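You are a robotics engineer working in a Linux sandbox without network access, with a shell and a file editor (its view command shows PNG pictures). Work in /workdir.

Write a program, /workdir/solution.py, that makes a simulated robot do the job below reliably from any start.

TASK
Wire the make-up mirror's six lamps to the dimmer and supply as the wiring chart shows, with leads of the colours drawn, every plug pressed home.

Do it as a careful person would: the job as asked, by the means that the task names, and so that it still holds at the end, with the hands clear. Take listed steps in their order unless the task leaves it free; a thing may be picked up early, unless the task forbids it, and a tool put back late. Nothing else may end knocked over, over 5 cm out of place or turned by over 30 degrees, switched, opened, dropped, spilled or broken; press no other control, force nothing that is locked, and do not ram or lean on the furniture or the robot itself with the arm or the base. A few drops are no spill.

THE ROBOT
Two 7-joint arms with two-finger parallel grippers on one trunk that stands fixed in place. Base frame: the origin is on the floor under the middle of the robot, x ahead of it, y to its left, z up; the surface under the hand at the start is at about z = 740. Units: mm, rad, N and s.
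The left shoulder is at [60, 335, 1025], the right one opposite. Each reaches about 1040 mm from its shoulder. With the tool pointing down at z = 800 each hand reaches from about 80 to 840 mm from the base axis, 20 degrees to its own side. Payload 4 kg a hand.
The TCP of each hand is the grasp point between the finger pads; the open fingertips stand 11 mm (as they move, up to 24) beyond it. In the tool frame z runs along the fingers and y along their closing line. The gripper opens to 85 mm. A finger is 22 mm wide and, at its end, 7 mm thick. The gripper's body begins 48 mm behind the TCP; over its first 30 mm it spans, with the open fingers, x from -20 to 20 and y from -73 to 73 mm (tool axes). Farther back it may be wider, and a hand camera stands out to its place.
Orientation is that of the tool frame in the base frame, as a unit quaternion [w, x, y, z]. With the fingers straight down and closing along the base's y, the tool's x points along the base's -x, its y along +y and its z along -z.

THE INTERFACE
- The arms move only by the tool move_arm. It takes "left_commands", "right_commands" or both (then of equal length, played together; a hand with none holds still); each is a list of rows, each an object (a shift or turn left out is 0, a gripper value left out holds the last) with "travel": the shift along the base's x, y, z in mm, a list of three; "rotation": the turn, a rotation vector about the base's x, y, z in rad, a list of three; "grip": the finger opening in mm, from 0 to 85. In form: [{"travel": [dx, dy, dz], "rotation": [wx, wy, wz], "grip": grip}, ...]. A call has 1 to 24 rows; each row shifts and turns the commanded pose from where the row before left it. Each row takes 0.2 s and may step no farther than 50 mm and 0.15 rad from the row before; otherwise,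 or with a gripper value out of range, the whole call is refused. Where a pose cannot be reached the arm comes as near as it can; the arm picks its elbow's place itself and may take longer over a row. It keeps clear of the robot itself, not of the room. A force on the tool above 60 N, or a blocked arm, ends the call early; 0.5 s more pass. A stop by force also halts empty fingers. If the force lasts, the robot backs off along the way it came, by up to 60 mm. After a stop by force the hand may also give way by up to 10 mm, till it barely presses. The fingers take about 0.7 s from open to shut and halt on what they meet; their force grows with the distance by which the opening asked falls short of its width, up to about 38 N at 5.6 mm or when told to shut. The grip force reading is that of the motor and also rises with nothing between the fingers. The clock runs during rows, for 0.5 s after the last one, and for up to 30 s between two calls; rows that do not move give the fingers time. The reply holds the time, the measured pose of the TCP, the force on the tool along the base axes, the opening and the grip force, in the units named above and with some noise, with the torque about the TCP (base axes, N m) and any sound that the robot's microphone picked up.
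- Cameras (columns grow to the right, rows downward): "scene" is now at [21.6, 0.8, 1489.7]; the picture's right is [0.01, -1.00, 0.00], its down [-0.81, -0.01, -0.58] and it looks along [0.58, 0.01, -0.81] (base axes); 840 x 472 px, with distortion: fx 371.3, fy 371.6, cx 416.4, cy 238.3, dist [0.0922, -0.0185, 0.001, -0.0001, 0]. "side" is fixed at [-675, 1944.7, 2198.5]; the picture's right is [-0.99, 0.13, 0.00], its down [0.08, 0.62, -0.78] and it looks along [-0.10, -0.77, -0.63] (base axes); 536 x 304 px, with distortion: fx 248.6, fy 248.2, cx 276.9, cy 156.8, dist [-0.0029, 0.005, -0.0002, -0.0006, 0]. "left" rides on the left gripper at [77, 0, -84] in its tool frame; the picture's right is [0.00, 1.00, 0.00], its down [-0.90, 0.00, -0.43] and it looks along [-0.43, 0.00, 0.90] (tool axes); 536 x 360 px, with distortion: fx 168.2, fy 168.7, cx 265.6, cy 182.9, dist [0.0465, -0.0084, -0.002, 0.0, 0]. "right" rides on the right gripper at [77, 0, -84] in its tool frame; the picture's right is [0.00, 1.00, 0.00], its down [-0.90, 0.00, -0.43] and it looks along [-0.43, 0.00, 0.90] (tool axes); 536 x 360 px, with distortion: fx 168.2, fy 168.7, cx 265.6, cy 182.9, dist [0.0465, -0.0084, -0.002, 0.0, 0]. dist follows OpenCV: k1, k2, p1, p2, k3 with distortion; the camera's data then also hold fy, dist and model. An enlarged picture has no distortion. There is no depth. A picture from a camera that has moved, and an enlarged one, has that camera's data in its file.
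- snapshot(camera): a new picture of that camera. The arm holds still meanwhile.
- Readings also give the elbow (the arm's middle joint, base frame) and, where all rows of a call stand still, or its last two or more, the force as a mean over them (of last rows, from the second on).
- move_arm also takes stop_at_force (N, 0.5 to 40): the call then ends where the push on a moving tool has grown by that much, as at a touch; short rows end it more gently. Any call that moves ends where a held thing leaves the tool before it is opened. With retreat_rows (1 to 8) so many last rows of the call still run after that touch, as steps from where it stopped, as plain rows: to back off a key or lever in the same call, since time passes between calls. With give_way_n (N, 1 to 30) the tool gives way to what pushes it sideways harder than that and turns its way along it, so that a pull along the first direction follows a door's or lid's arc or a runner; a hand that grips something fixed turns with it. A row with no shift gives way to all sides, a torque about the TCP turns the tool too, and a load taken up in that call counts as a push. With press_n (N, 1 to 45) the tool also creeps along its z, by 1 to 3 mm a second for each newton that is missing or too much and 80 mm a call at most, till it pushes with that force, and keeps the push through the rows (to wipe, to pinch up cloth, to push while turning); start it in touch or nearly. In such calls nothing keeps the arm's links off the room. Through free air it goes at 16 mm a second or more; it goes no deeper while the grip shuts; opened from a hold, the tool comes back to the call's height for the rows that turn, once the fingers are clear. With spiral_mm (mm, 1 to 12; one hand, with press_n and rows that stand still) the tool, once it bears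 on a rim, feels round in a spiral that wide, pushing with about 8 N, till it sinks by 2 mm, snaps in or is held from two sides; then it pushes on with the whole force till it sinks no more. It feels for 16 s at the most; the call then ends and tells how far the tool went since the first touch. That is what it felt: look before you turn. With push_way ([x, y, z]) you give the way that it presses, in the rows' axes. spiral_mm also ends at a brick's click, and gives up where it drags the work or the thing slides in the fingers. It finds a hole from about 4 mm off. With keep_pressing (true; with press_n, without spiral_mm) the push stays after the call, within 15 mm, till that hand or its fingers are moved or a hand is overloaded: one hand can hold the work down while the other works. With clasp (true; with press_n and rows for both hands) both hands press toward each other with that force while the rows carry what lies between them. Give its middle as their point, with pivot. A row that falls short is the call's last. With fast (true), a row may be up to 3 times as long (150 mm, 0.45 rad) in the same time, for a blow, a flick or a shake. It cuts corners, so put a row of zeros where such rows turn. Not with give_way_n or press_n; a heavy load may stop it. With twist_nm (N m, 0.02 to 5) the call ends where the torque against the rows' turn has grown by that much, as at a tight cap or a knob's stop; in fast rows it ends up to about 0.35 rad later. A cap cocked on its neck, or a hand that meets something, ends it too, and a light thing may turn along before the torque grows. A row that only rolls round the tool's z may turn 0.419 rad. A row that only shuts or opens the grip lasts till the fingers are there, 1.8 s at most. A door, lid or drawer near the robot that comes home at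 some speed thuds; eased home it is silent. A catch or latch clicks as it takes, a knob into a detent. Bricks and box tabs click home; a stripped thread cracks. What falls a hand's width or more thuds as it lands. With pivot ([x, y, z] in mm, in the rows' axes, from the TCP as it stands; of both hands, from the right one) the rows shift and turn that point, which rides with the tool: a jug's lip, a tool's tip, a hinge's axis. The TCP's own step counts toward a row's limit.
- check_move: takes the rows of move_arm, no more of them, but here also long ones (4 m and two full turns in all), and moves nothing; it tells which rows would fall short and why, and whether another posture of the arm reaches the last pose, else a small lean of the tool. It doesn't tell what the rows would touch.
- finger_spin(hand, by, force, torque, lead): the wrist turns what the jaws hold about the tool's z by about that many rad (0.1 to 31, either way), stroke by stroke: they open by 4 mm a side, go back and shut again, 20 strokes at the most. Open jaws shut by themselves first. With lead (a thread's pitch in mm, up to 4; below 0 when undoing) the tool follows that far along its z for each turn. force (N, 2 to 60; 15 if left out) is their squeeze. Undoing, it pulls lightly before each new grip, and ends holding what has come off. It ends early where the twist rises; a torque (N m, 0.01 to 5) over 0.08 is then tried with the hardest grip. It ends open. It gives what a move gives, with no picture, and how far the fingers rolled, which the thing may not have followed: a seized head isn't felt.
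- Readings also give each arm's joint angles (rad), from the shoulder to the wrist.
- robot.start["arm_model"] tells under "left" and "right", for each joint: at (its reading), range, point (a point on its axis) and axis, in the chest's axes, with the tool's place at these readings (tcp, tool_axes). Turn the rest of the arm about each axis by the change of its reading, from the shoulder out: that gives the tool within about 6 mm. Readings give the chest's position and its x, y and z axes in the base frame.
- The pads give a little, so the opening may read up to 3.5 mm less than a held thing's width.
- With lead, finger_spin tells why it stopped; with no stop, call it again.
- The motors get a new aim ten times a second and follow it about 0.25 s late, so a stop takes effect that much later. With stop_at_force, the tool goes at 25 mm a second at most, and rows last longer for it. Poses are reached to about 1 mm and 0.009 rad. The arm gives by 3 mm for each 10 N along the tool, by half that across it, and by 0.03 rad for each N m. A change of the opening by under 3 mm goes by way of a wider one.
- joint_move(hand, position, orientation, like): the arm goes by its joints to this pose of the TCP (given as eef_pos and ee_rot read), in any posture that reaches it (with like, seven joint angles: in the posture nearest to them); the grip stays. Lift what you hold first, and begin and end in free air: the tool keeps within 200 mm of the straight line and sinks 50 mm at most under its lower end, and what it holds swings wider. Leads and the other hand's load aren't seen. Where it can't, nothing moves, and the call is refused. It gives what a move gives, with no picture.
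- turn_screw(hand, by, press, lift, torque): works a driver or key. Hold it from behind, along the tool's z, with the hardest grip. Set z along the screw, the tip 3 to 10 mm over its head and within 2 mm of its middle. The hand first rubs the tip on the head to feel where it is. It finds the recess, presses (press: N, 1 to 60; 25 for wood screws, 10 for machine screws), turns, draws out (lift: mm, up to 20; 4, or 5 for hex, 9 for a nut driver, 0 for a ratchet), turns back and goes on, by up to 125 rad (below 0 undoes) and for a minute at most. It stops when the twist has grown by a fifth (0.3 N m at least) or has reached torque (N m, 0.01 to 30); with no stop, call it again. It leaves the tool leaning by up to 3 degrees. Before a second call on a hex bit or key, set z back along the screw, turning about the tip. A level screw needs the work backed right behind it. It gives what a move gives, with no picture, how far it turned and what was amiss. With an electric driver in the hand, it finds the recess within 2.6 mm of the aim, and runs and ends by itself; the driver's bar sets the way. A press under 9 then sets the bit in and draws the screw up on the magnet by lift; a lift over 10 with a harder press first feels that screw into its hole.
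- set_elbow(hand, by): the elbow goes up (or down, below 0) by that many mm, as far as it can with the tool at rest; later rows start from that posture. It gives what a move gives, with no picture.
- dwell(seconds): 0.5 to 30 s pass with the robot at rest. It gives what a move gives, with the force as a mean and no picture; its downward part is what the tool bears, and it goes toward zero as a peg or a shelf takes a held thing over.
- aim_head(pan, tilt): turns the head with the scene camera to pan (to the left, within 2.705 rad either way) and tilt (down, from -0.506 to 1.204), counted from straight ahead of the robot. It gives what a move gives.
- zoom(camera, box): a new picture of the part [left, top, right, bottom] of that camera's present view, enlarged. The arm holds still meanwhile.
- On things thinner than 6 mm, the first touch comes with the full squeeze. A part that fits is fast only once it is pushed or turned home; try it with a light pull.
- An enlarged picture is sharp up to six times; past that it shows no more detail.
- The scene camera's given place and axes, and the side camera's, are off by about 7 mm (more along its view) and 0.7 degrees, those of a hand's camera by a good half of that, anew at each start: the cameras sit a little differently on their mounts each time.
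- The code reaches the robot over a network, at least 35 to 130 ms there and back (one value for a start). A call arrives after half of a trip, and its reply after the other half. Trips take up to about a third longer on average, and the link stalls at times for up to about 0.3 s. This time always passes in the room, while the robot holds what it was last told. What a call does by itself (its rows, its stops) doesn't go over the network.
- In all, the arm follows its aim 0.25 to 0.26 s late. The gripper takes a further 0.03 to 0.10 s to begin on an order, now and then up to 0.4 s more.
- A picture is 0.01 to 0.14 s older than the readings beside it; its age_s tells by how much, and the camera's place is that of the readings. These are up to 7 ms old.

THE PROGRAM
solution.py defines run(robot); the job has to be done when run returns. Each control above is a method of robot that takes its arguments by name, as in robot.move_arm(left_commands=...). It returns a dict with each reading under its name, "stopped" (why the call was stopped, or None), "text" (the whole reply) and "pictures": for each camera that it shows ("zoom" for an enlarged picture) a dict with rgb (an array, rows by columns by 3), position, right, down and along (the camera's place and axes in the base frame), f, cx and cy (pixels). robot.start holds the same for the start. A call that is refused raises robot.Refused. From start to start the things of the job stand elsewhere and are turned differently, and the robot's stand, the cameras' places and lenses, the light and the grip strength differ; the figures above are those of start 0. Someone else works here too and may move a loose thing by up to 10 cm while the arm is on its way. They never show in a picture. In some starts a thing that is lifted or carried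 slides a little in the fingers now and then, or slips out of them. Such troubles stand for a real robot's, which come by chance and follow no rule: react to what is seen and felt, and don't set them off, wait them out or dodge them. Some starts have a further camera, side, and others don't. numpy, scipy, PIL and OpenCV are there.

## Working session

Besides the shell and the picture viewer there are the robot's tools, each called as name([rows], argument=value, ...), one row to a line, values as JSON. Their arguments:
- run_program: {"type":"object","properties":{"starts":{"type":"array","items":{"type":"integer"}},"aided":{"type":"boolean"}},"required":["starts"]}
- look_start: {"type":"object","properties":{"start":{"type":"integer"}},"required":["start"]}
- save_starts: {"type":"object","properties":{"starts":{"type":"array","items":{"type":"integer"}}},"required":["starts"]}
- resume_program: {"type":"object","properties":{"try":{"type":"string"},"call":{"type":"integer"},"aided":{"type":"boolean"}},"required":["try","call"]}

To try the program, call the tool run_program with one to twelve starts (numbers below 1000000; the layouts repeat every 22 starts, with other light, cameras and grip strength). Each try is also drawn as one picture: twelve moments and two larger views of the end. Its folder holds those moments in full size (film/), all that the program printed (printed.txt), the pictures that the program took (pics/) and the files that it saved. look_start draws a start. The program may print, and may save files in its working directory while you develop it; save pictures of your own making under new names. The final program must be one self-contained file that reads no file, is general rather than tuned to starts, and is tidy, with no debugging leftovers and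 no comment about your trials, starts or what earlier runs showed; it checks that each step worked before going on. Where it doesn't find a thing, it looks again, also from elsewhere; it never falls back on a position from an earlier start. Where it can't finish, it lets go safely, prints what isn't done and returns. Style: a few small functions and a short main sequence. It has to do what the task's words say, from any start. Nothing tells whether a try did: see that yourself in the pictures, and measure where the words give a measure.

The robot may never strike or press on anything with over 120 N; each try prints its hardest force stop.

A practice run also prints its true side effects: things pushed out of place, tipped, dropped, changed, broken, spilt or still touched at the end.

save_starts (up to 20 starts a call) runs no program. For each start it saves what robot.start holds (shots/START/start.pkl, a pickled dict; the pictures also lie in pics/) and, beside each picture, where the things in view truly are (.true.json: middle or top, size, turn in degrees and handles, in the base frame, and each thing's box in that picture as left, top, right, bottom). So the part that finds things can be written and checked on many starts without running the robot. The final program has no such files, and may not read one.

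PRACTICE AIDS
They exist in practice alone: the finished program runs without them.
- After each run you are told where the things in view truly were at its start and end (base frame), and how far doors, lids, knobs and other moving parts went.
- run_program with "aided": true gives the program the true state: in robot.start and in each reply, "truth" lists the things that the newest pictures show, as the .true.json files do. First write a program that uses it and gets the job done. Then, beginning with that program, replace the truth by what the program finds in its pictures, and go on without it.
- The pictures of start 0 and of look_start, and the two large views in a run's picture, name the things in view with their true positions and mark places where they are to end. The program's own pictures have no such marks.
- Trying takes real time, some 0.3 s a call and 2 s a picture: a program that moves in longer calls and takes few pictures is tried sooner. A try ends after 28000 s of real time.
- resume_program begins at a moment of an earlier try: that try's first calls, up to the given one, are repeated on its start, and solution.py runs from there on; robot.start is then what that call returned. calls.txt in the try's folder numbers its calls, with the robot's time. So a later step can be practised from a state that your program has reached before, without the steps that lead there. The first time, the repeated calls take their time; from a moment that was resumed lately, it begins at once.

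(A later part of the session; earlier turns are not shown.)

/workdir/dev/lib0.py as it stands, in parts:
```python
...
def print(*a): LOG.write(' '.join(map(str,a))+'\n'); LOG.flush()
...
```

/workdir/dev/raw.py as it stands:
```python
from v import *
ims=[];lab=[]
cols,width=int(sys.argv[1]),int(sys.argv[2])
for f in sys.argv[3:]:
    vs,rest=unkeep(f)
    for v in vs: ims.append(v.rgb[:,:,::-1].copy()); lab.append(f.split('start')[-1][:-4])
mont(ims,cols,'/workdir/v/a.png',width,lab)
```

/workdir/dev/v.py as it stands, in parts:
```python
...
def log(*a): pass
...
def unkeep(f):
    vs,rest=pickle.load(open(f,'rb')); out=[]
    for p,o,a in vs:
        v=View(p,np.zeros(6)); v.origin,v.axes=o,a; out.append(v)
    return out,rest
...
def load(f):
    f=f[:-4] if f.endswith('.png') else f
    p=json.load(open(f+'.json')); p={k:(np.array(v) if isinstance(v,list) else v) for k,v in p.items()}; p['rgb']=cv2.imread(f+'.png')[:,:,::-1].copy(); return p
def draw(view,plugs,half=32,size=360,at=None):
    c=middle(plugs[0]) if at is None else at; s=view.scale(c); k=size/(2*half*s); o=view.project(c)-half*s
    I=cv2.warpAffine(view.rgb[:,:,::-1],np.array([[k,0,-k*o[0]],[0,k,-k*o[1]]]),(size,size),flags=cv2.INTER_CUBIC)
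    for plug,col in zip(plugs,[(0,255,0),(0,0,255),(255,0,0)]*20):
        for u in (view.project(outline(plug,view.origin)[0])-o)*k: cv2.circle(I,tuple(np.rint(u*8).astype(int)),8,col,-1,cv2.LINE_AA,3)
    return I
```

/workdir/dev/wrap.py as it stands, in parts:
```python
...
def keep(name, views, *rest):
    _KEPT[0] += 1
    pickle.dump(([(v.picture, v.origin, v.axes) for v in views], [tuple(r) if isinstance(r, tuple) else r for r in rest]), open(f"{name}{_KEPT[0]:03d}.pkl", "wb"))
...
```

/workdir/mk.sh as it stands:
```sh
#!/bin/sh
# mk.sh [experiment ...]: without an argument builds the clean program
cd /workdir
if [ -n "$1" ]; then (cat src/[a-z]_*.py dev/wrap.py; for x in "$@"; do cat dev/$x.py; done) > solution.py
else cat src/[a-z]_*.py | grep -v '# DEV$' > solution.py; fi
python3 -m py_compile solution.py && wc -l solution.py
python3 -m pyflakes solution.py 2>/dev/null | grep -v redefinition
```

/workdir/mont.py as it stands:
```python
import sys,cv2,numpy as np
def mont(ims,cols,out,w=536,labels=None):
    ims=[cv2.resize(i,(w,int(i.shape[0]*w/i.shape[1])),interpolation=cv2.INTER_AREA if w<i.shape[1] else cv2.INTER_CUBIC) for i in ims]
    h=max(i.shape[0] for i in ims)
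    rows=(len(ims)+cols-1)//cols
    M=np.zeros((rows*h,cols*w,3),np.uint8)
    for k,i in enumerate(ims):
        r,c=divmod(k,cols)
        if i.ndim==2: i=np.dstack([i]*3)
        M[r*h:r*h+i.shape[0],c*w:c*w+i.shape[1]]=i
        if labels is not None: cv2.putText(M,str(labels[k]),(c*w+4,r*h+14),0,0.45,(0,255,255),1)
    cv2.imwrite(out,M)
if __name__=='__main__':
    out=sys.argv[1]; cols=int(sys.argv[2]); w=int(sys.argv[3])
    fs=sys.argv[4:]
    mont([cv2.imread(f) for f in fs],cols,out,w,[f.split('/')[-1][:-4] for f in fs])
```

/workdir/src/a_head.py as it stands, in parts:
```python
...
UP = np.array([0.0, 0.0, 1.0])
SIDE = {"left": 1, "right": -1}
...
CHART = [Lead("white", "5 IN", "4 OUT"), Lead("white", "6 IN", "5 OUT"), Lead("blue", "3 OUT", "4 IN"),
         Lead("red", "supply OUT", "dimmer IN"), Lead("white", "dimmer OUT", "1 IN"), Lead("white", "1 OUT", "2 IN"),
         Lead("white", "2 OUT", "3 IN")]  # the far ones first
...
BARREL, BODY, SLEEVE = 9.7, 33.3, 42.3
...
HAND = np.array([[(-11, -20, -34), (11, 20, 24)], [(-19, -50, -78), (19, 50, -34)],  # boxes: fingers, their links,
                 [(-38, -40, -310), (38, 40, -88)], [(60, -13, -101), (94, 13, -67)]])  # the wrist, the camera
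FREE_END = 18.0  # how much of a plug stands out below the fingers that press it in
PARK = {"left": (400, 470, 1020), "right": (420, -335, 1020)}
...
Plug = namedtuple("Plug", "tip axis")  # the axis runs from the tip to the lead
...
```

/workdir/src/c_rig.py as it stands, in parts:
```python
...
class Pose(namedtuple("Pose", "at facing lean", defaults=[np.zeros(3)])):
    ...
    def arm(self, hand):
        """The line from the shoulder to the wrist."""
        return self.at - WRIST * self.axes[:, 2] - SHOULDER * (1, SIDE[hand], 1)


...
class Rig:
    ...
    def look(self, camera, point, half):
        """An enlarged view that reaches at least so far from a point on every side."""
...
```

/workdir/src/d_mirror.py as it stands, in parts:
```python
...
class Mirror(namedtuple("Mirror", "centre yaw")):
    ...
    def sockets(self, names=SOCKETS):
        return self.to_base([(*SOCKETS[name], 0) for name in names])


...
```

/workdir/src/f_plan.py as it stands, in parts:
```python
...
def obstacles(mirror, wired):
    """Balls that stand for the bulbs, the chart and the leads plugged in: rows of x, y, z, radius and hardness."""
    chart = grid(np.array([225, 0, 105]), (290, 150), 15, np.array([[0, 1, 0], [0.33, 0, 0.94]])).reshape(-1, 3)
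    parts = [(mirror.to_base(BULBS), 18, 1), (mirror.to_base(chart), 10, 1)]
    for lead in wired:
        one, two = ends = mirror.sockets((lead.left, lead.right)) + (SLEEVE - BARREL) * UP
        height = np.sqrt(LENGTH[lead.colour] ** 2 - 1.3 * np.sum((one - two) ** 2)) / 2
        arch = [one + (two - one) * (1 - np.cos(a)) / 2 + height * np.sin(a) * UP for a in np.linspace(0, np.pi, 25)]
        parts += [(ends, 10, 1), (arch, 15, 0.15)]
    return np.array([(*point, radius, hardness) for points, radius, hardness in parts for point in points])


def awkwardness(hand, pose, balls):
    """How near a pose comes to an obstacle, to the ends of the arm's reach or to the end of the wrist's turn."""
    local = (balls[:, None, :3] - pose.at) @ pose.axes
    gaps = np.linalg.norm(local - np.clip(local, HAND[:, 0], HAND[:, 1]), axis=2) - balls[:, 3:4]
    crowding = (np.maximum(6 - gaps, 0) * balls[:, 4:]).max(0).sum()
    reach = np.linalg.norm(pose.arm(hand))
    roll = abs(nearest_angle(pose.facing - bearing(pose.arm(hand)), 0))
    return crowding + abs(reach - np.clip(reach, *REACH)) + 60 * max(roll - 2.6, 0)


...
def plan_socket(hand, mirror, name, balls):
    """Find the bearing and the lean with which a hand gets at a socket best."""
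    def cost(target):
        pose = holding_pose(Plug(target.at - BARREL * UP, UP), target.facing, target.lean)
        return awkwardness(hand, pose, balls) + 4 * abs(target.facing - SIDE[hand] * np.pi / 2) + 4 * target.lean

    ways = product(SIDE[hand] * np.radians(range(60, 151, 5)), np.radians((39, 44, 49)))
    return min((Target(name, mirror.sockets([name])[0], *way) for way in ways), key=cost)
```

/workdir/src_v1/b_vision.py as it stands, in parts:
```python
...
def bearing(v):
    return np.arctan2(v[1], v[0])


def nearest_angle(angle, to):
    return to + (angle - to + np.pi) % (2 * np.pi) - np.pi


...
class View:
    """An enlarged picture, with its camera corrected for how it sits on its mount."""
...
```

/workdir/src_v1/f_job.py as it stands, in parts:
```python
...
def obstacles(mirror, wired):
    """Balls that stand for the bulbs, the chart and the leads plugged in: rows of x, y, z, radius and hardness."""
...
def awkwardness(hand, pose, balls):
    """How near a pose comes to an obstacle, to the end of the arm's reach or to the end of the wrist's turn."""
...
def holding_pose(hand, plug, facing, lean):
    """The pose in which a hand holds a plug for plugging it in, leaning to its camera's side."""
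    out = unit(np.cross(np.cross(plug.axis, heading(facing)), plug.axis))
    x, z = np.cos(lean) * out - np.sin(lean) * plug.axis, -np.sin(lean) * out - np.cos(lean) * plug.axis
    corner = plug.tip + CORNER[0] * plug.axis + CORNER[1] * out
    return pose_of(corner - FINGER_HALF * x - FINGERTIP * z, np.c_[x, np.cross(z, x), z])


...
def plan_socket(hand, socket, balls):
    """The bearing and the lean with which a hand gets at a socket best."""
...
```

```bash
cd /workdir && P=runs/024_start53/pics; python3 mont.py v/a.png 4 400 $P/299_zoom.png $P/310_zoom.png $P/311_zoom.png $P/316_zoom.png $P/317_zoom.png $P/327_zoom.png $P/328_zoom.png $P/332_zoom.png $P/501_zoom.png $P/502_zoom.png $P/534_zoom.png $P/548_zoom.png 2>&1 | tail -1; ls $P | grep png | sed -n '100,135p' | tr '\n' ' '
```

```text
409_zoom.png 410_zoom.png 411_zoom.png 415_zoom.png 428_zoom.png 429_zoom.png 432_zoom.png 433_zoom.png 443_zoom.png 444_zoom.png 448_zoom.png 449_zoom.png 465_zoom.png 466_zoom.png 467_zoom.png 468_zoom.png 469_zoom.png 470_zoom.png 471_zoom.png 472_zoom.png 473_zoom.png 474_zoom.png 475_zoom.png 476_zoom.png 477_zoom.png 478_zoom.png 501_zoom.png 502_zoom.png 509_zoom.png 510_zoom.png 516_zoom.png 517_zoom.png 527_zoom.png 528_zoom.png 529_zoom.png 530_zoom.png 
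```

View /workdir/v/a.png

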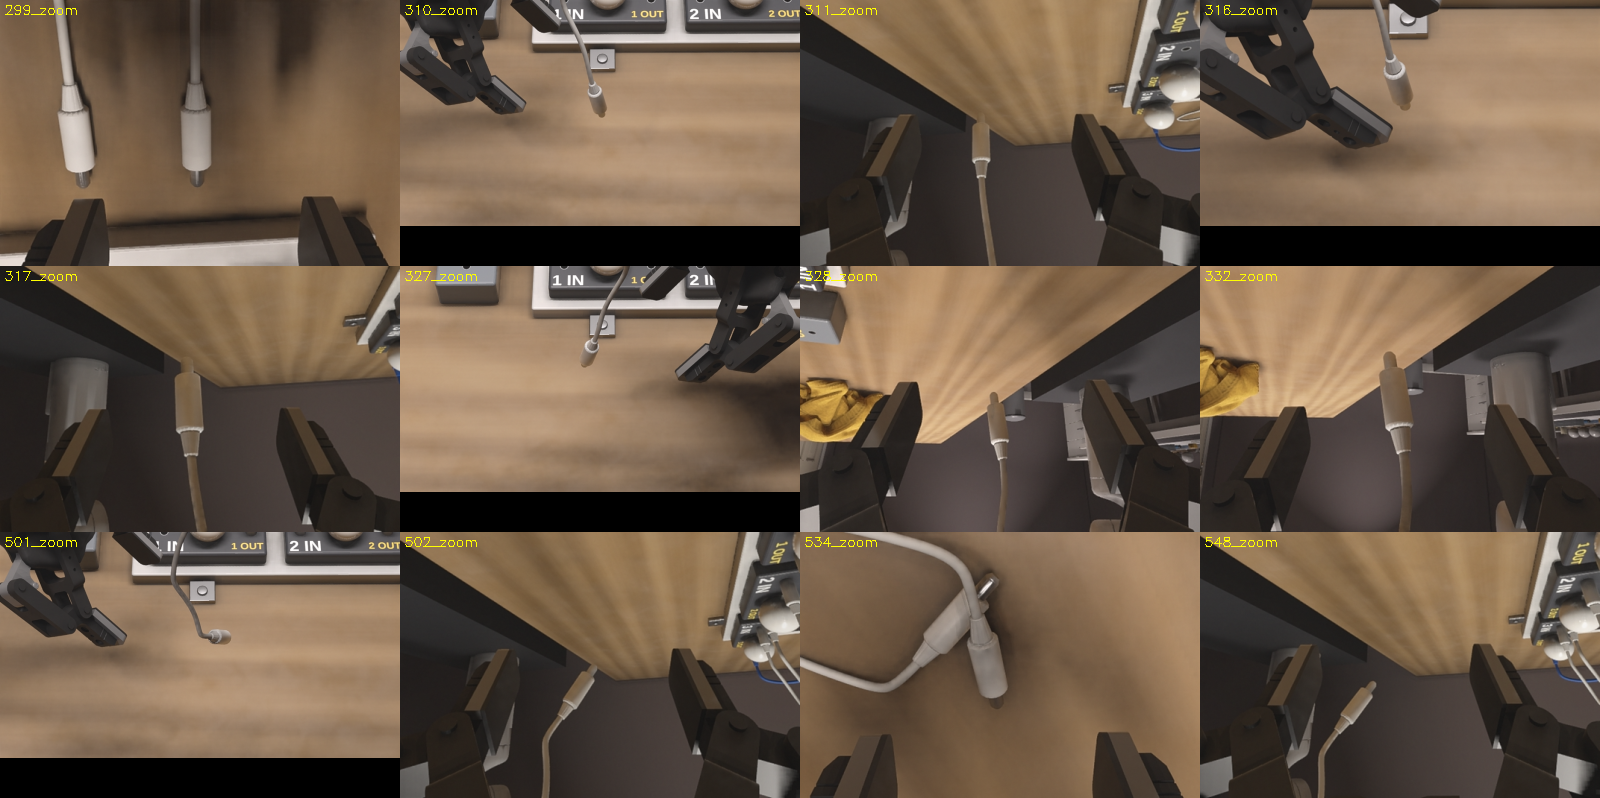

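```bash
cd /workdir && P=runs/024_start53/pics; python3 mont.py v/a.png 2 700 $P/465_zoom.png $P/476_zoom.png 2>&1 | tail -1; sed -n 288,312p runs/024_start53/calls.txt | tr '\n' ';'; ls $P | grep png | sed -n '78,90p' | tr '\n' ' '
```

```text
288 488.7 s zoom;289 488.8 s zoom;290 490.5 s move_arm;291 492.4 s move_arm;292 494.7 s move_arm;293 496.8 s move_arm;294 498.2 s move_arm;295 499.4 s move_arm;296 503.2 s move_arm;297 504.2 s move_arm;298 505.6 s move_arm;299 509.2 s move_arm;300 510.2 s move_arm;301 511.5 s move_arm;302 513.4 s move_arm;303 516.8 s move_arm;304 516.8 s zoom;305 518.7 s zoom;306 520.5 s zoom;307 522.1 s zoom;308 524.6 s move_arm;309 528.5 s move_arm;310 531.4 s move_arm;311 531.5 s zoom;312 532.7 s move_arm;310_zoom.png 311_zoom.png 316_zoom.png 317_zoom.png 327_zoom.png 328_zoom.png 331_zoom.png 332_zoom.png 349_zoom.png 350_zoom.png 351_zoom.png 352_zoom.png 356_zoom.png 
```

View /workdir/v/a.png

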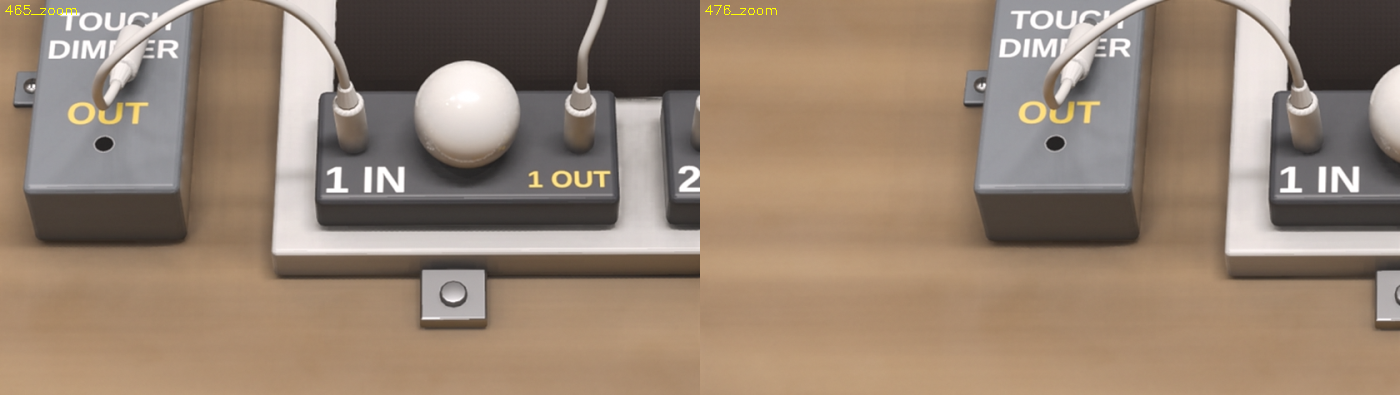

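```bash
cd /workdir && cat > dev/t11.py <<'P'
from v import *
ims=[];lab=[]
for n in (351,410):
    v=View(load(f'/workdir/runs/024_start53/pics/{n}_zoom'),np.zeros(6))
    ims.append(draw(v,[],90,500,at=np.array([560,110,790.]))); lab.append(n)
mont(ims,2,'/workdir/v/a.png',500,lab)
P
cd dev && python3 t11.py; cd ..; grep -m2 "press_n" runs/025_start53/log.txt | cut -c150-600
```

```text
l went since the first touch: [-0.3, 0.4, -6.8]', 'heard: snap', 'stopped in row 4 (left hand): it sank and bears again, or is held from two sides; the commanded pose is now the measured one']
tool went since the first touch: [-0.3, -0.2, -6.5]', 'heard: snap', 'stopped in row 4 (right hand): it sank and bears again, or is held from two sides; the commanded pose is now the measured one']
```

View /workdir/v/a.png

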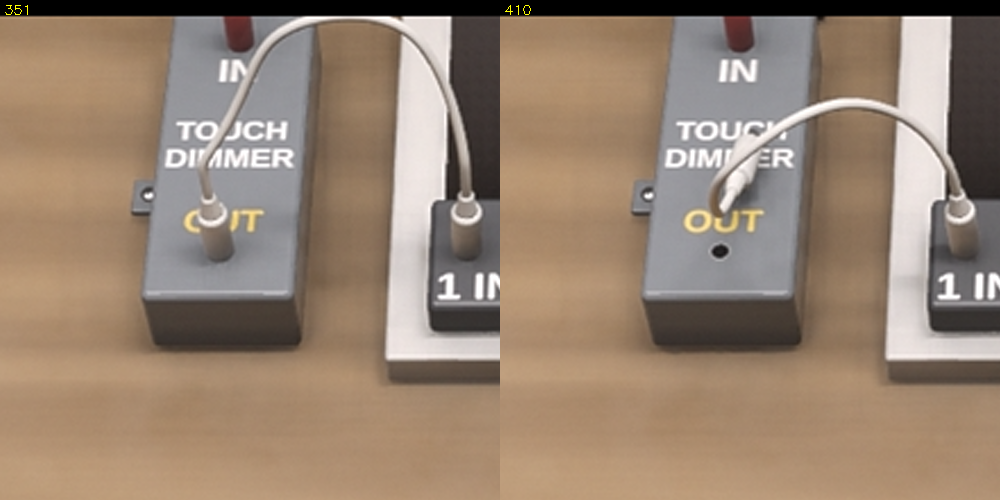

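```bash
cd /workdir && cat > dev/t12.py <<'P'
from v import *
for c in [(598,-80),(598,-30),(598,20),(598,70),(648,-130),(648,-30),(648,70),(598,-130)]:
    m=Mirror(np.array([*c,774.3]),0.0); out=[]
    for k,lead in enumerate(CHART):
        balls=obstacles(m,CHART[:k])
        for h in SIDE:
            t=plan_socket(h,m,getattr(lead,h),balls)
            pose=holding_pose(Plug(t.at-BARREL*UP,UP),t.facing,t.lean)
            out.append("%d/%d(%.1f)"%(abs(round(np.degrees(t.facing))),round(np.degrees(t.lean)),awkwardness(h,pose,balls)))
    print(c,*out)
P
cd dev && python3 t12.py; cd ..; sed -n 340,362p runs/024_start53/calls.txt | tr '\n' ';'; python3 - <<'P'
import pickle
d=pickle.load(open('/workdir/dev/layouts.pkl','rb')); print(type(d), len(d)); print(str(d[0] if not isinstance(d,dict) else next(iter(d.items())))[:400])
P
```

```text
(598, -80) 90/39(0.9) 90/39(0.9) 90/39(0.9) 105/39(7.0) 90/39(0.9) 90/44(0.0) 90/39(0.0) 90/39(0.0) 90/39(0.0) 90/39(0.9) 90/39(5.4) 90/39(0.9) 75/39(7.0) 90/39(6.4)
(598, -30) 90/39(0.9) 90/39(0.9) 90/39(0.9) 105/39(7.0) 90/39(0.9) 90/44(0.0) 90/39(0.0) 90/39(0.0) 90/39(0.0) 90/39(0.9) 90/39(5.4) 90/39(0.9) 105/39(7.0) 90/39(6.4)
(598, 20) 90/39(0.9) 90/39(0.9) 90/39(0.9) 105/39(7.0) 90/39(0.9) 90/44(0.0) 90/39(0.0) 90/39(0.0) 90/39(0.0) 90/39(0.9) 90/39(5.4) 90/39(0.9) 75/39(7.0) 90/39(6.4)
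(598, 70) 90/39(0.9) 90/39(0.9) 90/39(0.9) 105/39(7.0) 90/39(0.9) 90/44(0.0) 90/39(0.0) 90/39(0.0) 90/39(0.0) 90/39(0.9) 90/39(5.4) 90/39(0.9) 75/39(7.0) 90/39(6.4)
(648, -130) 105/39(2.0) 90/39(0.9) 90/39(0.9) 105/39(7.0) 90/39(0.9) 90/44(0.0) 90/39(0.0) 90/39(0.0) 90/39(0.0) 90/39(0.9) 90/39(5.4) 90/39(0.9) 105/39(7.0) 90/39(6.4)
(648, -30) 95/39(1.0) 90/39(0.9) 90/39(0.9) 105/39(7.0) 90/39(0.9) 90/44(0.0) 90/39(0.0) 90/39(0.0) 90/39(0.0) 90/39(0.9) 90/39(5.4) 90/39(0.9) 75/39(7.0) 90/39(6.4)
(648, 70) 90/39(0.9) 90/39(0.9) 90/39(0.9) 105/39(7.0) 90/39(0.9) 90/44(0.0) 90/39(0.0) 100/44(0.0) 90/39(0.0) 90/39(0.9) 90/39(5.4) 90/39(0.9) 105/39(7.0) 90/39(6.4)
(598, -130) 90/39(0.9) 90/39(0.9) 90/39(0.9) 105/39(7.0) 90/39(0.9) 90/44(0.0) 90/39(0.0) 90/39(0.0) 90/39(0.0) 90/39(0.9) 90/39(5.4) 90/39(0.9) 75/39(7.0) 90/39(6.4)
340 580.2 s move_arm;341 581.3 s move_arm;342 582.5 s move_arm;343 582.5 s zoom;344 582.6 s zoom;345 584.3 s move_arm;346 586.1 s move_arm;347 587.7 s move_arm;348 589.2 s move_arm;349 591.3 s move_arm;350 595.0 s move_arm;351 596.0 s move_arm;352 597.6 s move_arm;353 601.4 s move_arm;354 602.3 s move_arm;355 603.7 s move_arm;356 604.8 s move_arm;357 608.1 s move_arm;358 610.0 s joint_move;359 612.0 s joint_move;360 612.0 s zoom;361 613.8 s zoom;362 615.6 s zoom;<class 'list'> 22
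(np.float64(592.0), np.float64(-57.0), np.float64(-0.017453292519943295), array([[ 744.,  236.,  745.],
       [ 787.,  227.,  745.],
       [ 578.,  278.,  745.],
       [ 622.,  272.,  745.],
       [ 361.,  203.,  745.],
       [ 399.,  182.,  745.],
       [ 395., -280.,  745.],
       [ 439., -278.,  745.],
       [ 518., -350.,  745.],
       [ 558., -333.,  745.]]))
```

```bash
cd /workdir && cat > dev/t12.py <<'P'
from v import *
for c in [(598,-130),(598,70),(648,-30)]:
    m=Mirror(np.array([*c,774.3]),0.0); print(c)
    for k,h in ((1,"right"),(5,"left"),(6,"left"),(6,"right")):
        lead=CHART[k]; balls=obstacles(m,CHART[:k]); at=m.sockets([getattr(lead,h)])[0]; out=[]
        for f in (30,45,60,75,90,105,120,135,150):
            pose=holding_pose(Plug(at-BARREL*UP,UP),SIDE[h]*np.radians(f),np.radians(39))
            local = (balls[:, None, :3] - pose.at) @ pose.axes
            gaps = np.linalg.norm(local - np.clip(local, HAND[:, 0], HAND[:, 1]), axis=2)
            soft=balls[:,4]<1
            out.append("%d: h%.0f s%.0f R%.0f r%.1f"%(f,(gaps-balls[:,3:4])[~soft].min(),gaps[soft].min(),np.linalg.norm(pose.arm(h)),abs(nearest_angle(pose.facing - bearing(pose.arm(h)), 0))))
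        print(" ",getattr(lead,h),h[0]," | ".join(out))
P
cd dev && python3 t12.py; python3 raw.py 3 640 ../runs/025_start{47,52,55}/end*.pkl
```

```text
(598, -130)
  5 OUT r 30: h-10 s20 R826 r0.7 | 45: h-10 s8 R788 r0.9 | 60: h1 s3 R743 r1.1 | 75: h4 s0 R692 r1.4 | 90: h-10 s0 R640 r1.6 | 105: h4 s0 R588 r1.9 | 120: h1 s3 R542 r2.2 | 135: h-2 s8 R506 r2.6 | 150: h-2 s20 R486 r2.9
  1 OUT l 30: h-2 s20 R674 r1.0 | 45: h-2 s10 R628 r1.2 | 60: h1 s7 R577 r1.4 | 75: h4 s0 R525 r1.7 | 90: h5 s0 R474 r2.0 | 105: h4 s0 R429 r2.3 | 120: h1 s7 R396 r2.6 | 135: h-2 s10 R380 r3.0 | 150: h-2 s20 R385 r2.9
  2 OUT l 30: h-2 s20 R734 r1.1 | 45: h-2 s8 R685 r1.3 | 60: h1 s3 R632 r1.6 | 75: h4 s0 R581 r1.9 | 90: h-10 s0 R533 r2.2 | 105: h4 s0 R496 r2.5 | 120: h1 s3 R473 r2.9 | 135: h-2 s8 R468 r3.0 | 150: h-2 s20 R483 r2.7
  3 IN r 30: h-2 s0 R613 r0.6 | 45: h-2 s0 R582 r0.7 | 60: h1 s0 R542 r0.9 | 75: h4 s0 R496 r1.2 | 90: h5 s0 R446 r1.4 | 105: h4 s5 R394 r1.6 | 120: h1 s2 R342 r1.9 | 135: h-2 s10 R297 r2.3 | 150: h-2 s20 R265 r2.7
(598, 70)
  5 OUT r 30: h-10 s20 R883 r0.9 | 45: h-10 s8 R837 r1.2 | 60: h1 s3 R787 r1.4 | 75: h4 s0 R735 r1.7 | 90: h-10 s0 R683 r1.9 | 105: h4 s0 R637 r2.2 | 120: h1 s3 R602 r2.6 | 135: h-2 s8 R581 r2.9 | 150: h-2 s20 R578 r3.0
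  1 OUT l 30: h-2 s20 R618 r0.7 | 45: h-2 s10 R582 r0.8 | 60: h1 s7 R539 r1.1 | 75: h4 s0 R491 r1.3 | 90: h5 s0 R439 r1.5 | 105: h4 s0 R387 r1.8 | 120: h1 s7 R338 r2.1 | 135: h-2 s10 R299 r2.5 | 150: h-2 s20 R276 r2.9
  2 OUT l 30: h-2 s20 R646 r0.8 | 45: h-2 s8 R603 r1.1 | 60: h1 s3 R555 r1.3 | 75: h4 s0 R503 r1.5 | 90: h-10 s0 R451 r1.8 | 105: h4 s0 R402 r2.1 | 120: h1 s3 R362 r2.5 | 135: h-2 s8 R338 r2.9 | 150: h-2 s20 R334 r3.0
  3 IN r 30: h-2 s0 R651 r0.9 | 45: h-2 s0 R608 r1.1 | 60: h1 s0 R559 r1.3 | 75: h4 s0 R507 r1.6 | 90: h5 s0 R454 r1.8 | 105: h4 s5 R406 r2.1 | 120: h1 s2 R368 r2.5 | 135: h-2 s10 R345 r2.9 | 150: h-2 s20 R343 r3.0
(648, -30)
  5 OUT r 30: h-10 s20 R897 r0.8 | 45: h-10 s8 R855 r1.0 | 60: h1 s3 R807 r1.3 | 75: h4 s0 R756 r1.5 | 90: h-10 s0 R703 r1.8 | 105: h4 s0 R654 r2.1 | 120: h1 s3 R612 r2.4 | 135: h-2 s8 R582 r2.7 | 150: h-2 s20 R569 r3.1
  1 OUT l 30: h-2 s20 R687 r0.8 | 45: h-2 s10 R646 r1.0 | 60: h1 s7 R599 r1.2 | 75: h4 s0 R547 r1.5 | 90: h5 s0 R495 r1.7 | 105: h4 s0 R445 r2.0 | 120: h1 s7 R402 r2.4 | 135: h-2 s10 R373 r2.7 | 150: h-2 s20 R362 r3.1
  2 OUT l 30: h-2 s20 R730 r1.0 | 45: h-2 s8 R683 r1.2 | 60: h1 s3 R633 r1.4 | 75: h4 s0 R580 r1.7 | 90: h-10 s0 R529 r2.0 | 105: h4 s0 R484 r2.3 | 120: h1 s3 R451 r2.6 | 135: h-2 s8 R434 r3.0 | 150: h-2 s20 R437 r2.9
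  3 IN r 30: h-2 s0 R674 r0.7 | 45: h-2 s0 R636 r0.9 | 60: h1 s0 R591 r1.1 | 75: h4 s0 R541 r1.4 | 90: h5 s0 R489 r1.6 | 105: h4 s5 R437 r1.9 | 120: h1 s2 R391 r2.2 | 135: h-2 s10 R355 r2.6 | 150: h-2 s20 R336 r3.0
```

View /workdir/v/a.png

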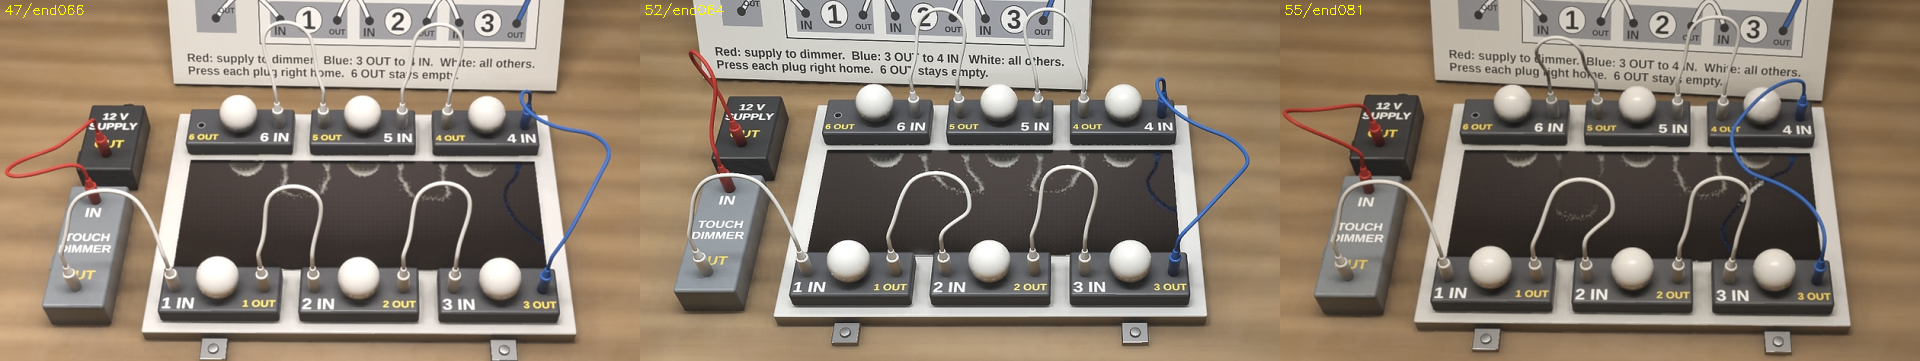

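```bash
cd /workdir && cp -r src src_v2 && cat dev/ed.py && python3 - <<'P'
import sys; sys.path.insert(0,'dev')
import re
def sub(f,a,b):
    s=open(f).read(); assert s.count(a)==1,(f,a,s.count(a)); open(f,'w').write(s.replace(a,b))
sub('src/a_head.py','''                 [(-38, -40, -310), (38, 40, -88)], [(60, -13, -101), (94, 13, -67)]])  # the wrist, the camera
''','''                 [(0, 0, -310), (0, 0, -100)], [(60, -13, -101), (94, 13, -67)]])  # the wrist, the camera
PADDING = np.array([0, 0, 42, 15])  # round each box; the camera could hook a lead
''')
sub('src/f_plan.py','axis=2) - balls[:, 3:4]','axis=2) - PADDING - balls[:, 3:4]')
sub('src/f_plan.py','(arch, 15, 0.15)','(arch, 15, 0.3)')
sub('src/f_plan.py','range(60, 151, 5)','range(55, 126, 5)')
P
cat > dev/t12.py <<'P'
from v import *
for c in [(598,-130),(598,-30),(598,70),(648,-130),(648,-30),(648,70)]:
    m=Mirror(np.array([*c,774.3]),0.0); out=[]
    for k,lead in enumerate(CHART):
        balls=obstacles(m,CHART[:k])
        for h in SIDE:
            t=plan_socket(h,m,getattr(lead,h),balls)
            pose=holding_pose(Plug(t.at-BARREL*UP,UP),t.facing,t.lean)
            out.append("%d/%d(%.0f)"%(abs(round(np.degrees(t.facing))),round(np.degrees(t.lean)),awkwardness(h,pose,balls)))
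    print(c,*out)
P
cd dev && python3 t12.py; python3 - <<'P'
import pickle
s=pickle.load(open('/workdir/shots/0/start.pkl','rb'))
am=s['arm_model']['left']
print([j['range'] for j in (am['joints'] if 'joints' in am else am)])
P
```

```text
def sub(f,a,b,n=1):
    f='/workdir/'+(f if '/' in f else 'src/'+f)
    s=open(f).read(); assert s.count(a)>=1 and (n==0 or s.count(a)==n),(f,a,s.count(a)); open(f,'w').write(s.replace(a,b))
def redef(f,name,new):
    import re
    f='/workdir/src/'+f; s=open(f).read()
    m=re.search(r'^( *)(def|class) '+name+r'\b.*?\n(?:(?:\1 +.*)?\n)*',s,re.M); assert m,name
    old=m.group(0).rstrip('\n'); open(f,'w').write(s.replace(old,new.strip('\n')))
(598, -130) 100/39(2) 90/39(1) 90/39(1) 120/39(15) 80/39(2) 90/44(0) 90/39(0) 90/39(0) 90/39(0) 80/39(2) 60/39(12) 80/39(2) 60/39(15) 120/39(11)
(598, -30) 80/39(2) 90/39(1) 90/39(1) 120/39(15) 80/39(2) 90/44(0) 90/39(0) 90/39(0) 90/39(0) 80/39(2) 60/39(12) 80/39(2) 60/39(15) 120/39(11)
(598, 70) 80/39(2) 90/39(1) 90/39(1) 120/39(15) 80/39(2) 90/44(0) 90/39(0) 90/39(0) 90/39(0) 80/39(2) 120/39(12) 80/39(2) 120/39(15) 120/39(11)
(648, -130) 105/39(2) 90/39(1) 90/39(1) 120/39(15) 80/39(2) 90/44(0) 90/39(0) 90/39(0) 90/39(0) 80/39(2) 120/39(12) 80/39(2) 60/39(15) 120/39(11)
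(648, -30) 100/39(2) 90/39(1) 90/39(1) 120/39(15) 80/39(2) 90/44(0) 90/39(0) 90/39(0) 90/39(0) 80/39(2) 60/39(12) 80/39(2) 60/39(15) 120/39(11)
(648, 70) 100/39(2) 90/39(1) 90/39(1) 120/39(15) 80/39(2) 90/44(0) 90/39(0) 100/44(0) 90/39(0) 80/39(2) 120/39(12) 80/39(2) 120/39(15) 120/39(11)Traceback (most recent call last):
  File "<stdin>", line 4, in <module>
TypeError: string indices must be integers, not 'str'
```

```bash
cd /workdir && python3 - <<'P'
import sys; sys.path.insert(0,'dev')
from ed import *
sub('a_head.py','[0, 0, 42, 15]','[0, 0, 42, 10]')
P
cd dev && python3 t12.py; cat > x5.py <<'P'

_press_home = press_home
def press_home(rig, hand, target):
    _press_home(rig, hand, target)
    if hand == "right" and target.name in ("5 OUT", "2 IN", "3 IN"):
        keep("press", [rig.look("scene", target.at + (0, 20, 50), 130)])
P
cd .. && ./mk.sh x2 x5; python3 - <<'P'
import pickle
s=pickle.load(open('/workdir/shots/0/start.pkl','rb'))
print(s['arm_model']['left']['range'])
P
```

```text
(598, -130) 90/39(1) 90/39(1) 90/39(1) 115/39(15) 90/39(1) 90/44(0) 90/39(0) 90/39(0) 90/39(0) 90/39(1) 115/39(12) 90/39(1) 65/39(15) 120/39(11)
(598, -30) 90/39(1) 90/39(1) 90/39(1) 115/39(15) 90/39(1) 90/44(0) 90/39(0) 90/39(0) 90/39(0) 90/39(1) 115/39(12) 90/39(1) 115/39(15) 120/39(11)
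(598, 70) 90/39(1) 90/39(1) 90/39(1) 115/39(15) 90/39(1) 90/44(0) 90/39(0) 90/39(0) 90/39(0) 90/39(1) 115/39(12) 90/39(1) 115/39(15) 120/39(11)
(648, -130) 105/39(2) 90/39(1) 90/39(1) 115/39(15) 90/39(1) 90/44(0) 90/39(0) 90/39(0) 90/39(0) 90/39(1) 115/39(12) 90/39(1) 65/39(15) 120/39(11)
(648, -30) 95/39(1) 90/39(1) 90/39(1) 115/39(15) 90/39(1) 90/44(0) 90/39(0) 90/39(0) 90/39(0) 90/39(1) 65/39(12) 90/39(1) 65/39(15) 120/39(11)
(648, 70) 90/39(1) 90/39(1) 90/39(1) 115/39(15) 90/39(1) 90/44(0) 90/39(0) 100/44(0) 90/39(0) 90/39(1) 65/39(12) 90/39(1) 65/39(15) 120/39(11)
1009 solution.py
[[-3.05433, 3.05433], [-2.19911, 2.19911], [-3.05433, 3.05433], [0.03491, 2.53073], [-3.05433, 3.05433], [-2.04204, 2.04204], [-3.05433, 3.05433]]
```

run_program(starts=[55,53], aided=true)

```text
start 55: the program ran to its end; ended at 701 s after 445 calls; force stops 0; side effects: none; picture: runs/026_start55/film.png
truly, at the start (base frame, mm): red link lead middle [793.0, 363.0, 743.0]; red barrel plug middle [801.0, 287.0, 745.0], turned 17.0 degrees; red barrel plug middle [841.0, 304.0, 745.0], turned -150.0 degrees; blue link lead middle [568.0, 471.0, 742.0]; blue barrel plug middle [589.0, 378.0, 745.0], turned 26.0 degrees; blue barrel plug middle [628.0, 397.0, 745.0], turned -155.0 degrees; white link lead middle [500.0, 442.0, 743.0]; white barrel plug middle [471.0, 377.0, 745.0], turned -11.0 degrees; white barrel plug middle [514.0, 372.0, 745.0], turned 179.0 degrees; white link lead middle [334.0, -211.0, 743.0]; white barrel plug middle [331.0, -140.0, 745.0], turned -11.0 degrees; white barrel plug middle [374.0, -152.0, 745.0], turned 159.0 degrees; white link lead middle [543.0, -318.0, 743.0]; white barrel plug middle [514.0, -253.0, 745.0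], turned 10.0 degrees; white barrel plug middle [558.0, -248.0, 745.0], turned -179.0 degrees; white link lead middle [636.0, -325.0, 743.0]
truly, at the end (base frame, mm): red link lead middle [617.0, 303.0, 841.0]; red barrel plug middle [598.0, 275.0, 786.0], turned -83.0 degrees; red barrel plug middle [657.0, 276.0, 786.0], turned 85.0 degrees; blue link lead middle [605.0, -111.0, 833.0]; blue barrel plug middle [498.0, -145.0, 786.0], turned 146.0 degrees; blue barrel plug middle [698.0, -145.0, 786.0], turned -133.0 degrees; white link lead middle [714.0, 88.0, 850.0]; white barrel plug middle [698.0, 105.0, 786.0], turned 170.0 degrees; white barrel plug middle [698.0, 60.0, 786.0], turned -174.0 degrees; white link lead middle [709.0, -48.0, 852.0]; white barrel plug middle [698.0, -65.0, 786.0], turned -167.0 degrees; white barrel plug middle [698.0, -20.0, 786.0], turned 164.0 degrees; white link lead middle [510.0, 226.0, 849.0]; white barrel plug middle [498.0, 185.0, 786.0], turned -167.0 degrees; white barrel plug middle [498.0, 275.0, 786.0], turned 158.0 degrees; white link lead middle [516.0, 77.0, 849.0]
supply OUT to dimmer IN: stopped in row 6 (left hand): the held thing left the tool; the commanded pose is now the measured one
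All seven leads are plugged in.

start 53: the program ran to its end; ended at 692 s after 448 calls; force stops 0; side effects: none; picture: runs/026_start53/film.png
truly, at the start (base frame, mm): red link lead middle [801.0, 280.0, 743.0]; red barrel plug middle [758.0, 217.0, 745.0], turned -24.0 degrees; red barrel plug middle [800.0, 203.0, 745.0], turned 170.0 degrees; blue link lead middle [668.0, 316.0, 742.0]; blue barrel plug middle [627.0, 230.0, 745.0], turned -12.0 degrees; blue barrel plug middle [670.0, 220.0, 745.0], turned 167.0 degrees; white link lead middle [432.0, 253.0, 743.0]; white barrel plug middle [429.0, 181.0, 745.0], turned 11.0 degrees; white barrel plug middle [471.0, 193.0, 745.0], turned -159.0 degrees; white link lead middle [458.0, -422.0, 743.0]; white barrel plug middle [444.0, -352.0, 745.0], turned -2.0 degrees; white barrel plug middle [487.0, -357.0, 745.0], turned 169.0 degrees; white link lead middle [598.0, -435.0, 743.0]; white barrel plug middle [580.0, -366.0, 745.0], turned 1.0 degrees; white barrel plug middle [624.0, -369.0, 745.0], turned 172.0 degrees; white link lead middle [661.0, -476.0, 743.0]
truly, at the end (base frame, mm): red link lead middle [690.0, 123.0, 855.0]; red barrel plug middle [708.0, 125.0, 786.0], turned 155.0 degrees; red barrel plug middle [648.0, 125.0, 786.0], turned -131.0 degrees; blue link lead middle [655.0, -261.0, 829.0]; blue barrel plug middle [548.0, -295.0, 786.0], turned 139.0 degrees; blue barrel plug middle [748.0, -295.0, 786.0], turned -123.0 degrees; white link lead middle [763.0, -63.0, 850.0]; white barrel plug middle [748.0, -45.0, 786.0], turned 165.0 degrees; white barrel plug middle [748.0, -90.0, 786.0], turned 175.0 degrees; white link lead middle [762.0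, -198.0, 850.0]; white barrel plug middle [748.0, -215.0, 786.0], turned -164.0 degrees; white barrel plug middle [748.0, -170.0, 786.0], turned 167.0 degrees; white link lead middle [561.0, 76.0, 848.0]; white barrel plug middle [548.0, 35.0, 786.0], turned -165.0 degrees; white barrel plug middle [548.0, 125.0, 786.0], turned 149.0 degrees; white link lead middle [564.0, -74.0, 849.0]
All seven leads are plugged in.
```

```bash
cd /workdir && ./ev.sh 026 | cut -c1-170 | head -40; cd dev; python3 raw.py 4 480 ../runs/026_start55/{press,end}*.pkl ../runs/026_start53/{press,end}*.pkl; cd ..; grep press_n runs/026_start5[35]/log.txt | sed 's/.*t [0-9.]* \([LR]\).* F\(\[[^]]*\]\).*q\[.*, \([-0-9.]*\)\] ey.*touch: \(\[[^]]*\]\).*/\1 \2 \3 \4/; s/, / /g' | tr '\n' ';'
```

```text
== 026_start53
 L 5 IN; L 6 IN;
      SLID right [-0.6  0.7  1.4  1.9] t 207.20 L 3 OUT; L supply OUT; L dimmer OUT; L 1 OUT; L 2 OUT;
  inhand sd [1.2 0.3 0.9 1.1] mean [0.5 0.1 0.5 0.2] looks 28
== 026_start55
 L 5 IN;
      SLID left [ 1.1 -0.2 -1.1  2.8] t 112.20 L 6 IN; L 3 OUT; L supply OUT;
      SLID left [3.  0.3 0.2 0.7] t 362.20
     # 225 move_arm t 374.90 left the tool
   SETBACK stopped in row 6 (left hand): the held thing left the tool; the commanded pose is now the measured one L dimmer OUT; L 1 OUT; L 2 OUT;
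  inhand sd [1.7 0.3 1.  1.1] mean [ 0.  -0.1  0.1  0. ] looks 28
L [0.6 -0.3 0.4] -1.9 [-0.1 0.5 -6.9];R [0.0 -0.9 1.7] -1.2 [0.0 -0.1 -6.7];L [0.3 0.2 0.4] -1.6 [-0.1 0.3 -6.9];R [0.1 0.5 -0.2] -1.2 [-0.4 -0.1 -6.9];L [0.1 -1.1 1.0] -1.7 [0.5 0.8 -7.9];R [1.0 0.2 1.2] -1.2 [0.3 -0.7 -6.4];L [0.5 -0.3 -0.1] -1.1 [-0.7 0.9 -8.4];R [-0.4 1.0 0.6] -1.5 [-0.1 -0.3 -6.8];L [-0.1 -0.6 0.0] -0.7 [-0.1 0.4 -6.8];R [-0.2 -0.6 1.3] -0.9 [0.2 -0.6 -6.0];L [-0.1 0.0 -1.0] -0.9 [-0.2 0.3 -6.2];R [-0.6 0.3 -0.2] -0.7 [-0.1 -0.5 -6.6];L [0.7 -0.3 -0.6] -1.2 [0.2 0.2 -6.9];R [-0.3 0.4 0.5] -0.6 [-1.7 -0.2 -8.7];L [0.0 -0.7 1.0] -1.3 [-2.2 1.8 -9.0];R [-0.5 0.8 1.2] -1.2 [-0.3 -0.4 -6.7];L [0.6 0.0 -0.4] -1.1 [-0.4 0.8 -8.0];R [-0.1 0.1 1.3] -1.5 [-0.6 -0.8 -8.4];L [1.0 0.1 0.4] -1.2 [-0.4 1.1 -8.2];R [-0.1 -0.5 0.9] -1.1 [-0.1 -0.3 -6.9];L [0.0 -0.4 -0.4] -0.7 [-1.2 1.8 -8.7];R [0.0 -0.1 -0.4] -1.8 [-1.2 -1.6 -8.8];L [-0.3 -0.4 0.5] -0.5 [-2.0 0.5 -8.8];R [-0.2 0.6 -0.1] -1.2 [-0.1 -0.4 -6.8];L [-0.1 -0.1 0.6] -0.5 [-1.0 1.5 -8.6];R [0.0 0.2 -0.3] -0.9 [0.1 -0.6 -6.8];L [-0.3 1.0 0.3] -0.7 [-1.2 0.1 -8.0];R [1.5 0.3 0.8] -0.5 [-0.4 -0.5 -7.0];
```

View /workdir/v/a.png

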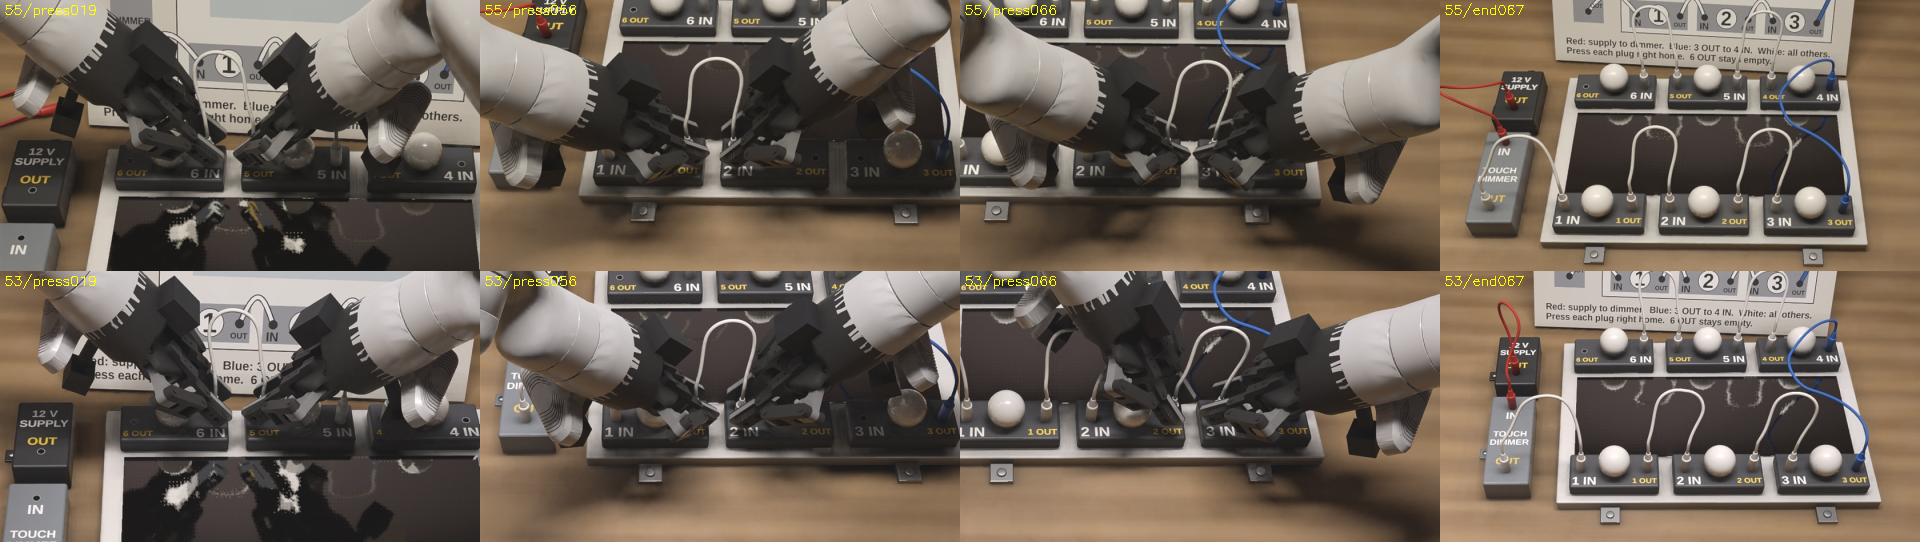

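```bash
cd /workdir && python3 - <<'P'
import sys; sys.path.insert(0,'dev')
from ed import *
sub('f_plan.py','(arch, 15, 0.3)','(arch, 20, 0.3)')
sub('f_plan.py','range(55, 126, 5)','range(60, 121, 5)')
P
cd dev; python3 t12.py; cat > t13.py <<'P'
from v import *
import re
out=[]
for d in ('023_start4','023_start7'):
    fs=sorted(glob.glob(f'/workdir/runs/{d}/hang*.pkl')); L=[l for l in open(f'/workdir/runs/{d}/log.txt')]
    idx=[i for i,l in enumerate(L) if l.startswith('   hanging')]; assert len(idx)==len(fs)
    last=-9
    for f,i in zip(fs,idx):
        n=int(f[-7:-4]); s=[float(x) for x in L[i].split()[-4:-2]]
        if min(s)<0.45:
            if n>last+1: out.append(f)
            last=n
print(len(out)); pickle.dump(out,open('hard.pkl','wb'))
ims=[];lab=[]
for f in out[::len(out)//12][:12]:
    vs,rest=unkeep(f)
    for v in vs: ims.append(v.rgb[:,:,::-1].copy()); lab.append(f.split('start')[-1][:-4])
mont(ims,6,'/workdir/v/a.png',330,lab)
P
python3 t13.py
```

```text
(598, -130) 90/39(1) 90/39(1) 90/39(1) 120/39(18) 90/39(1) 90/44(0) 90/39(0) 90/39(0) 90/39(0) 90/39(1) 60/39(15) 90/39(1) 60/39(18) 120/39(14)
(598, -30) 90/39(1) 90/39(1) 90/39(1) 120/39(18) 90/39(1) 90/44(0) 90/39(0) 90/39(0) 90/39(0) 90/39(1) 60/39(15) 90/39(1) 60/39(18) 120/39(14)
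(598, 70) 90/39(1) 90/39(1) 90/39(1) 120/39(18) 90/39(1) 90/44(0) 90/39(0) 90/39(0) 90/39(0) 90/39(1) 120/39(15) 90/39(1) 120/39(18) 120/39(14)
(648, -130) 105/39(2) 90/39(1) 90/39(1) 120/39(18) 90/39(1) 90/44(0) 90/39(0) 90/39(0) 90/39(0) 90/39(1) 120/39(15) 90/39(1) 60/39(18) 120/39(14)
(648, -30) 95/39(1) 90/39(1) 90/39(1) 120/39(18) 90/39(1) 90/44(0) 90/39(0) 90/39(0) 90/39(0) 90/39(1) 120/39(15) 90/39(1) 60/39(18) 120/39(14)
(648, 70) 90/39(1) 90/39(1) 90/39(1) 120/39(18) 90/39(1) 90/44(0) 90/39(0) 100/44(0) 90/39(0) 90/39(1) 120/39(15) 90/39(1) 120/39(18) 120/39(14)
46
```

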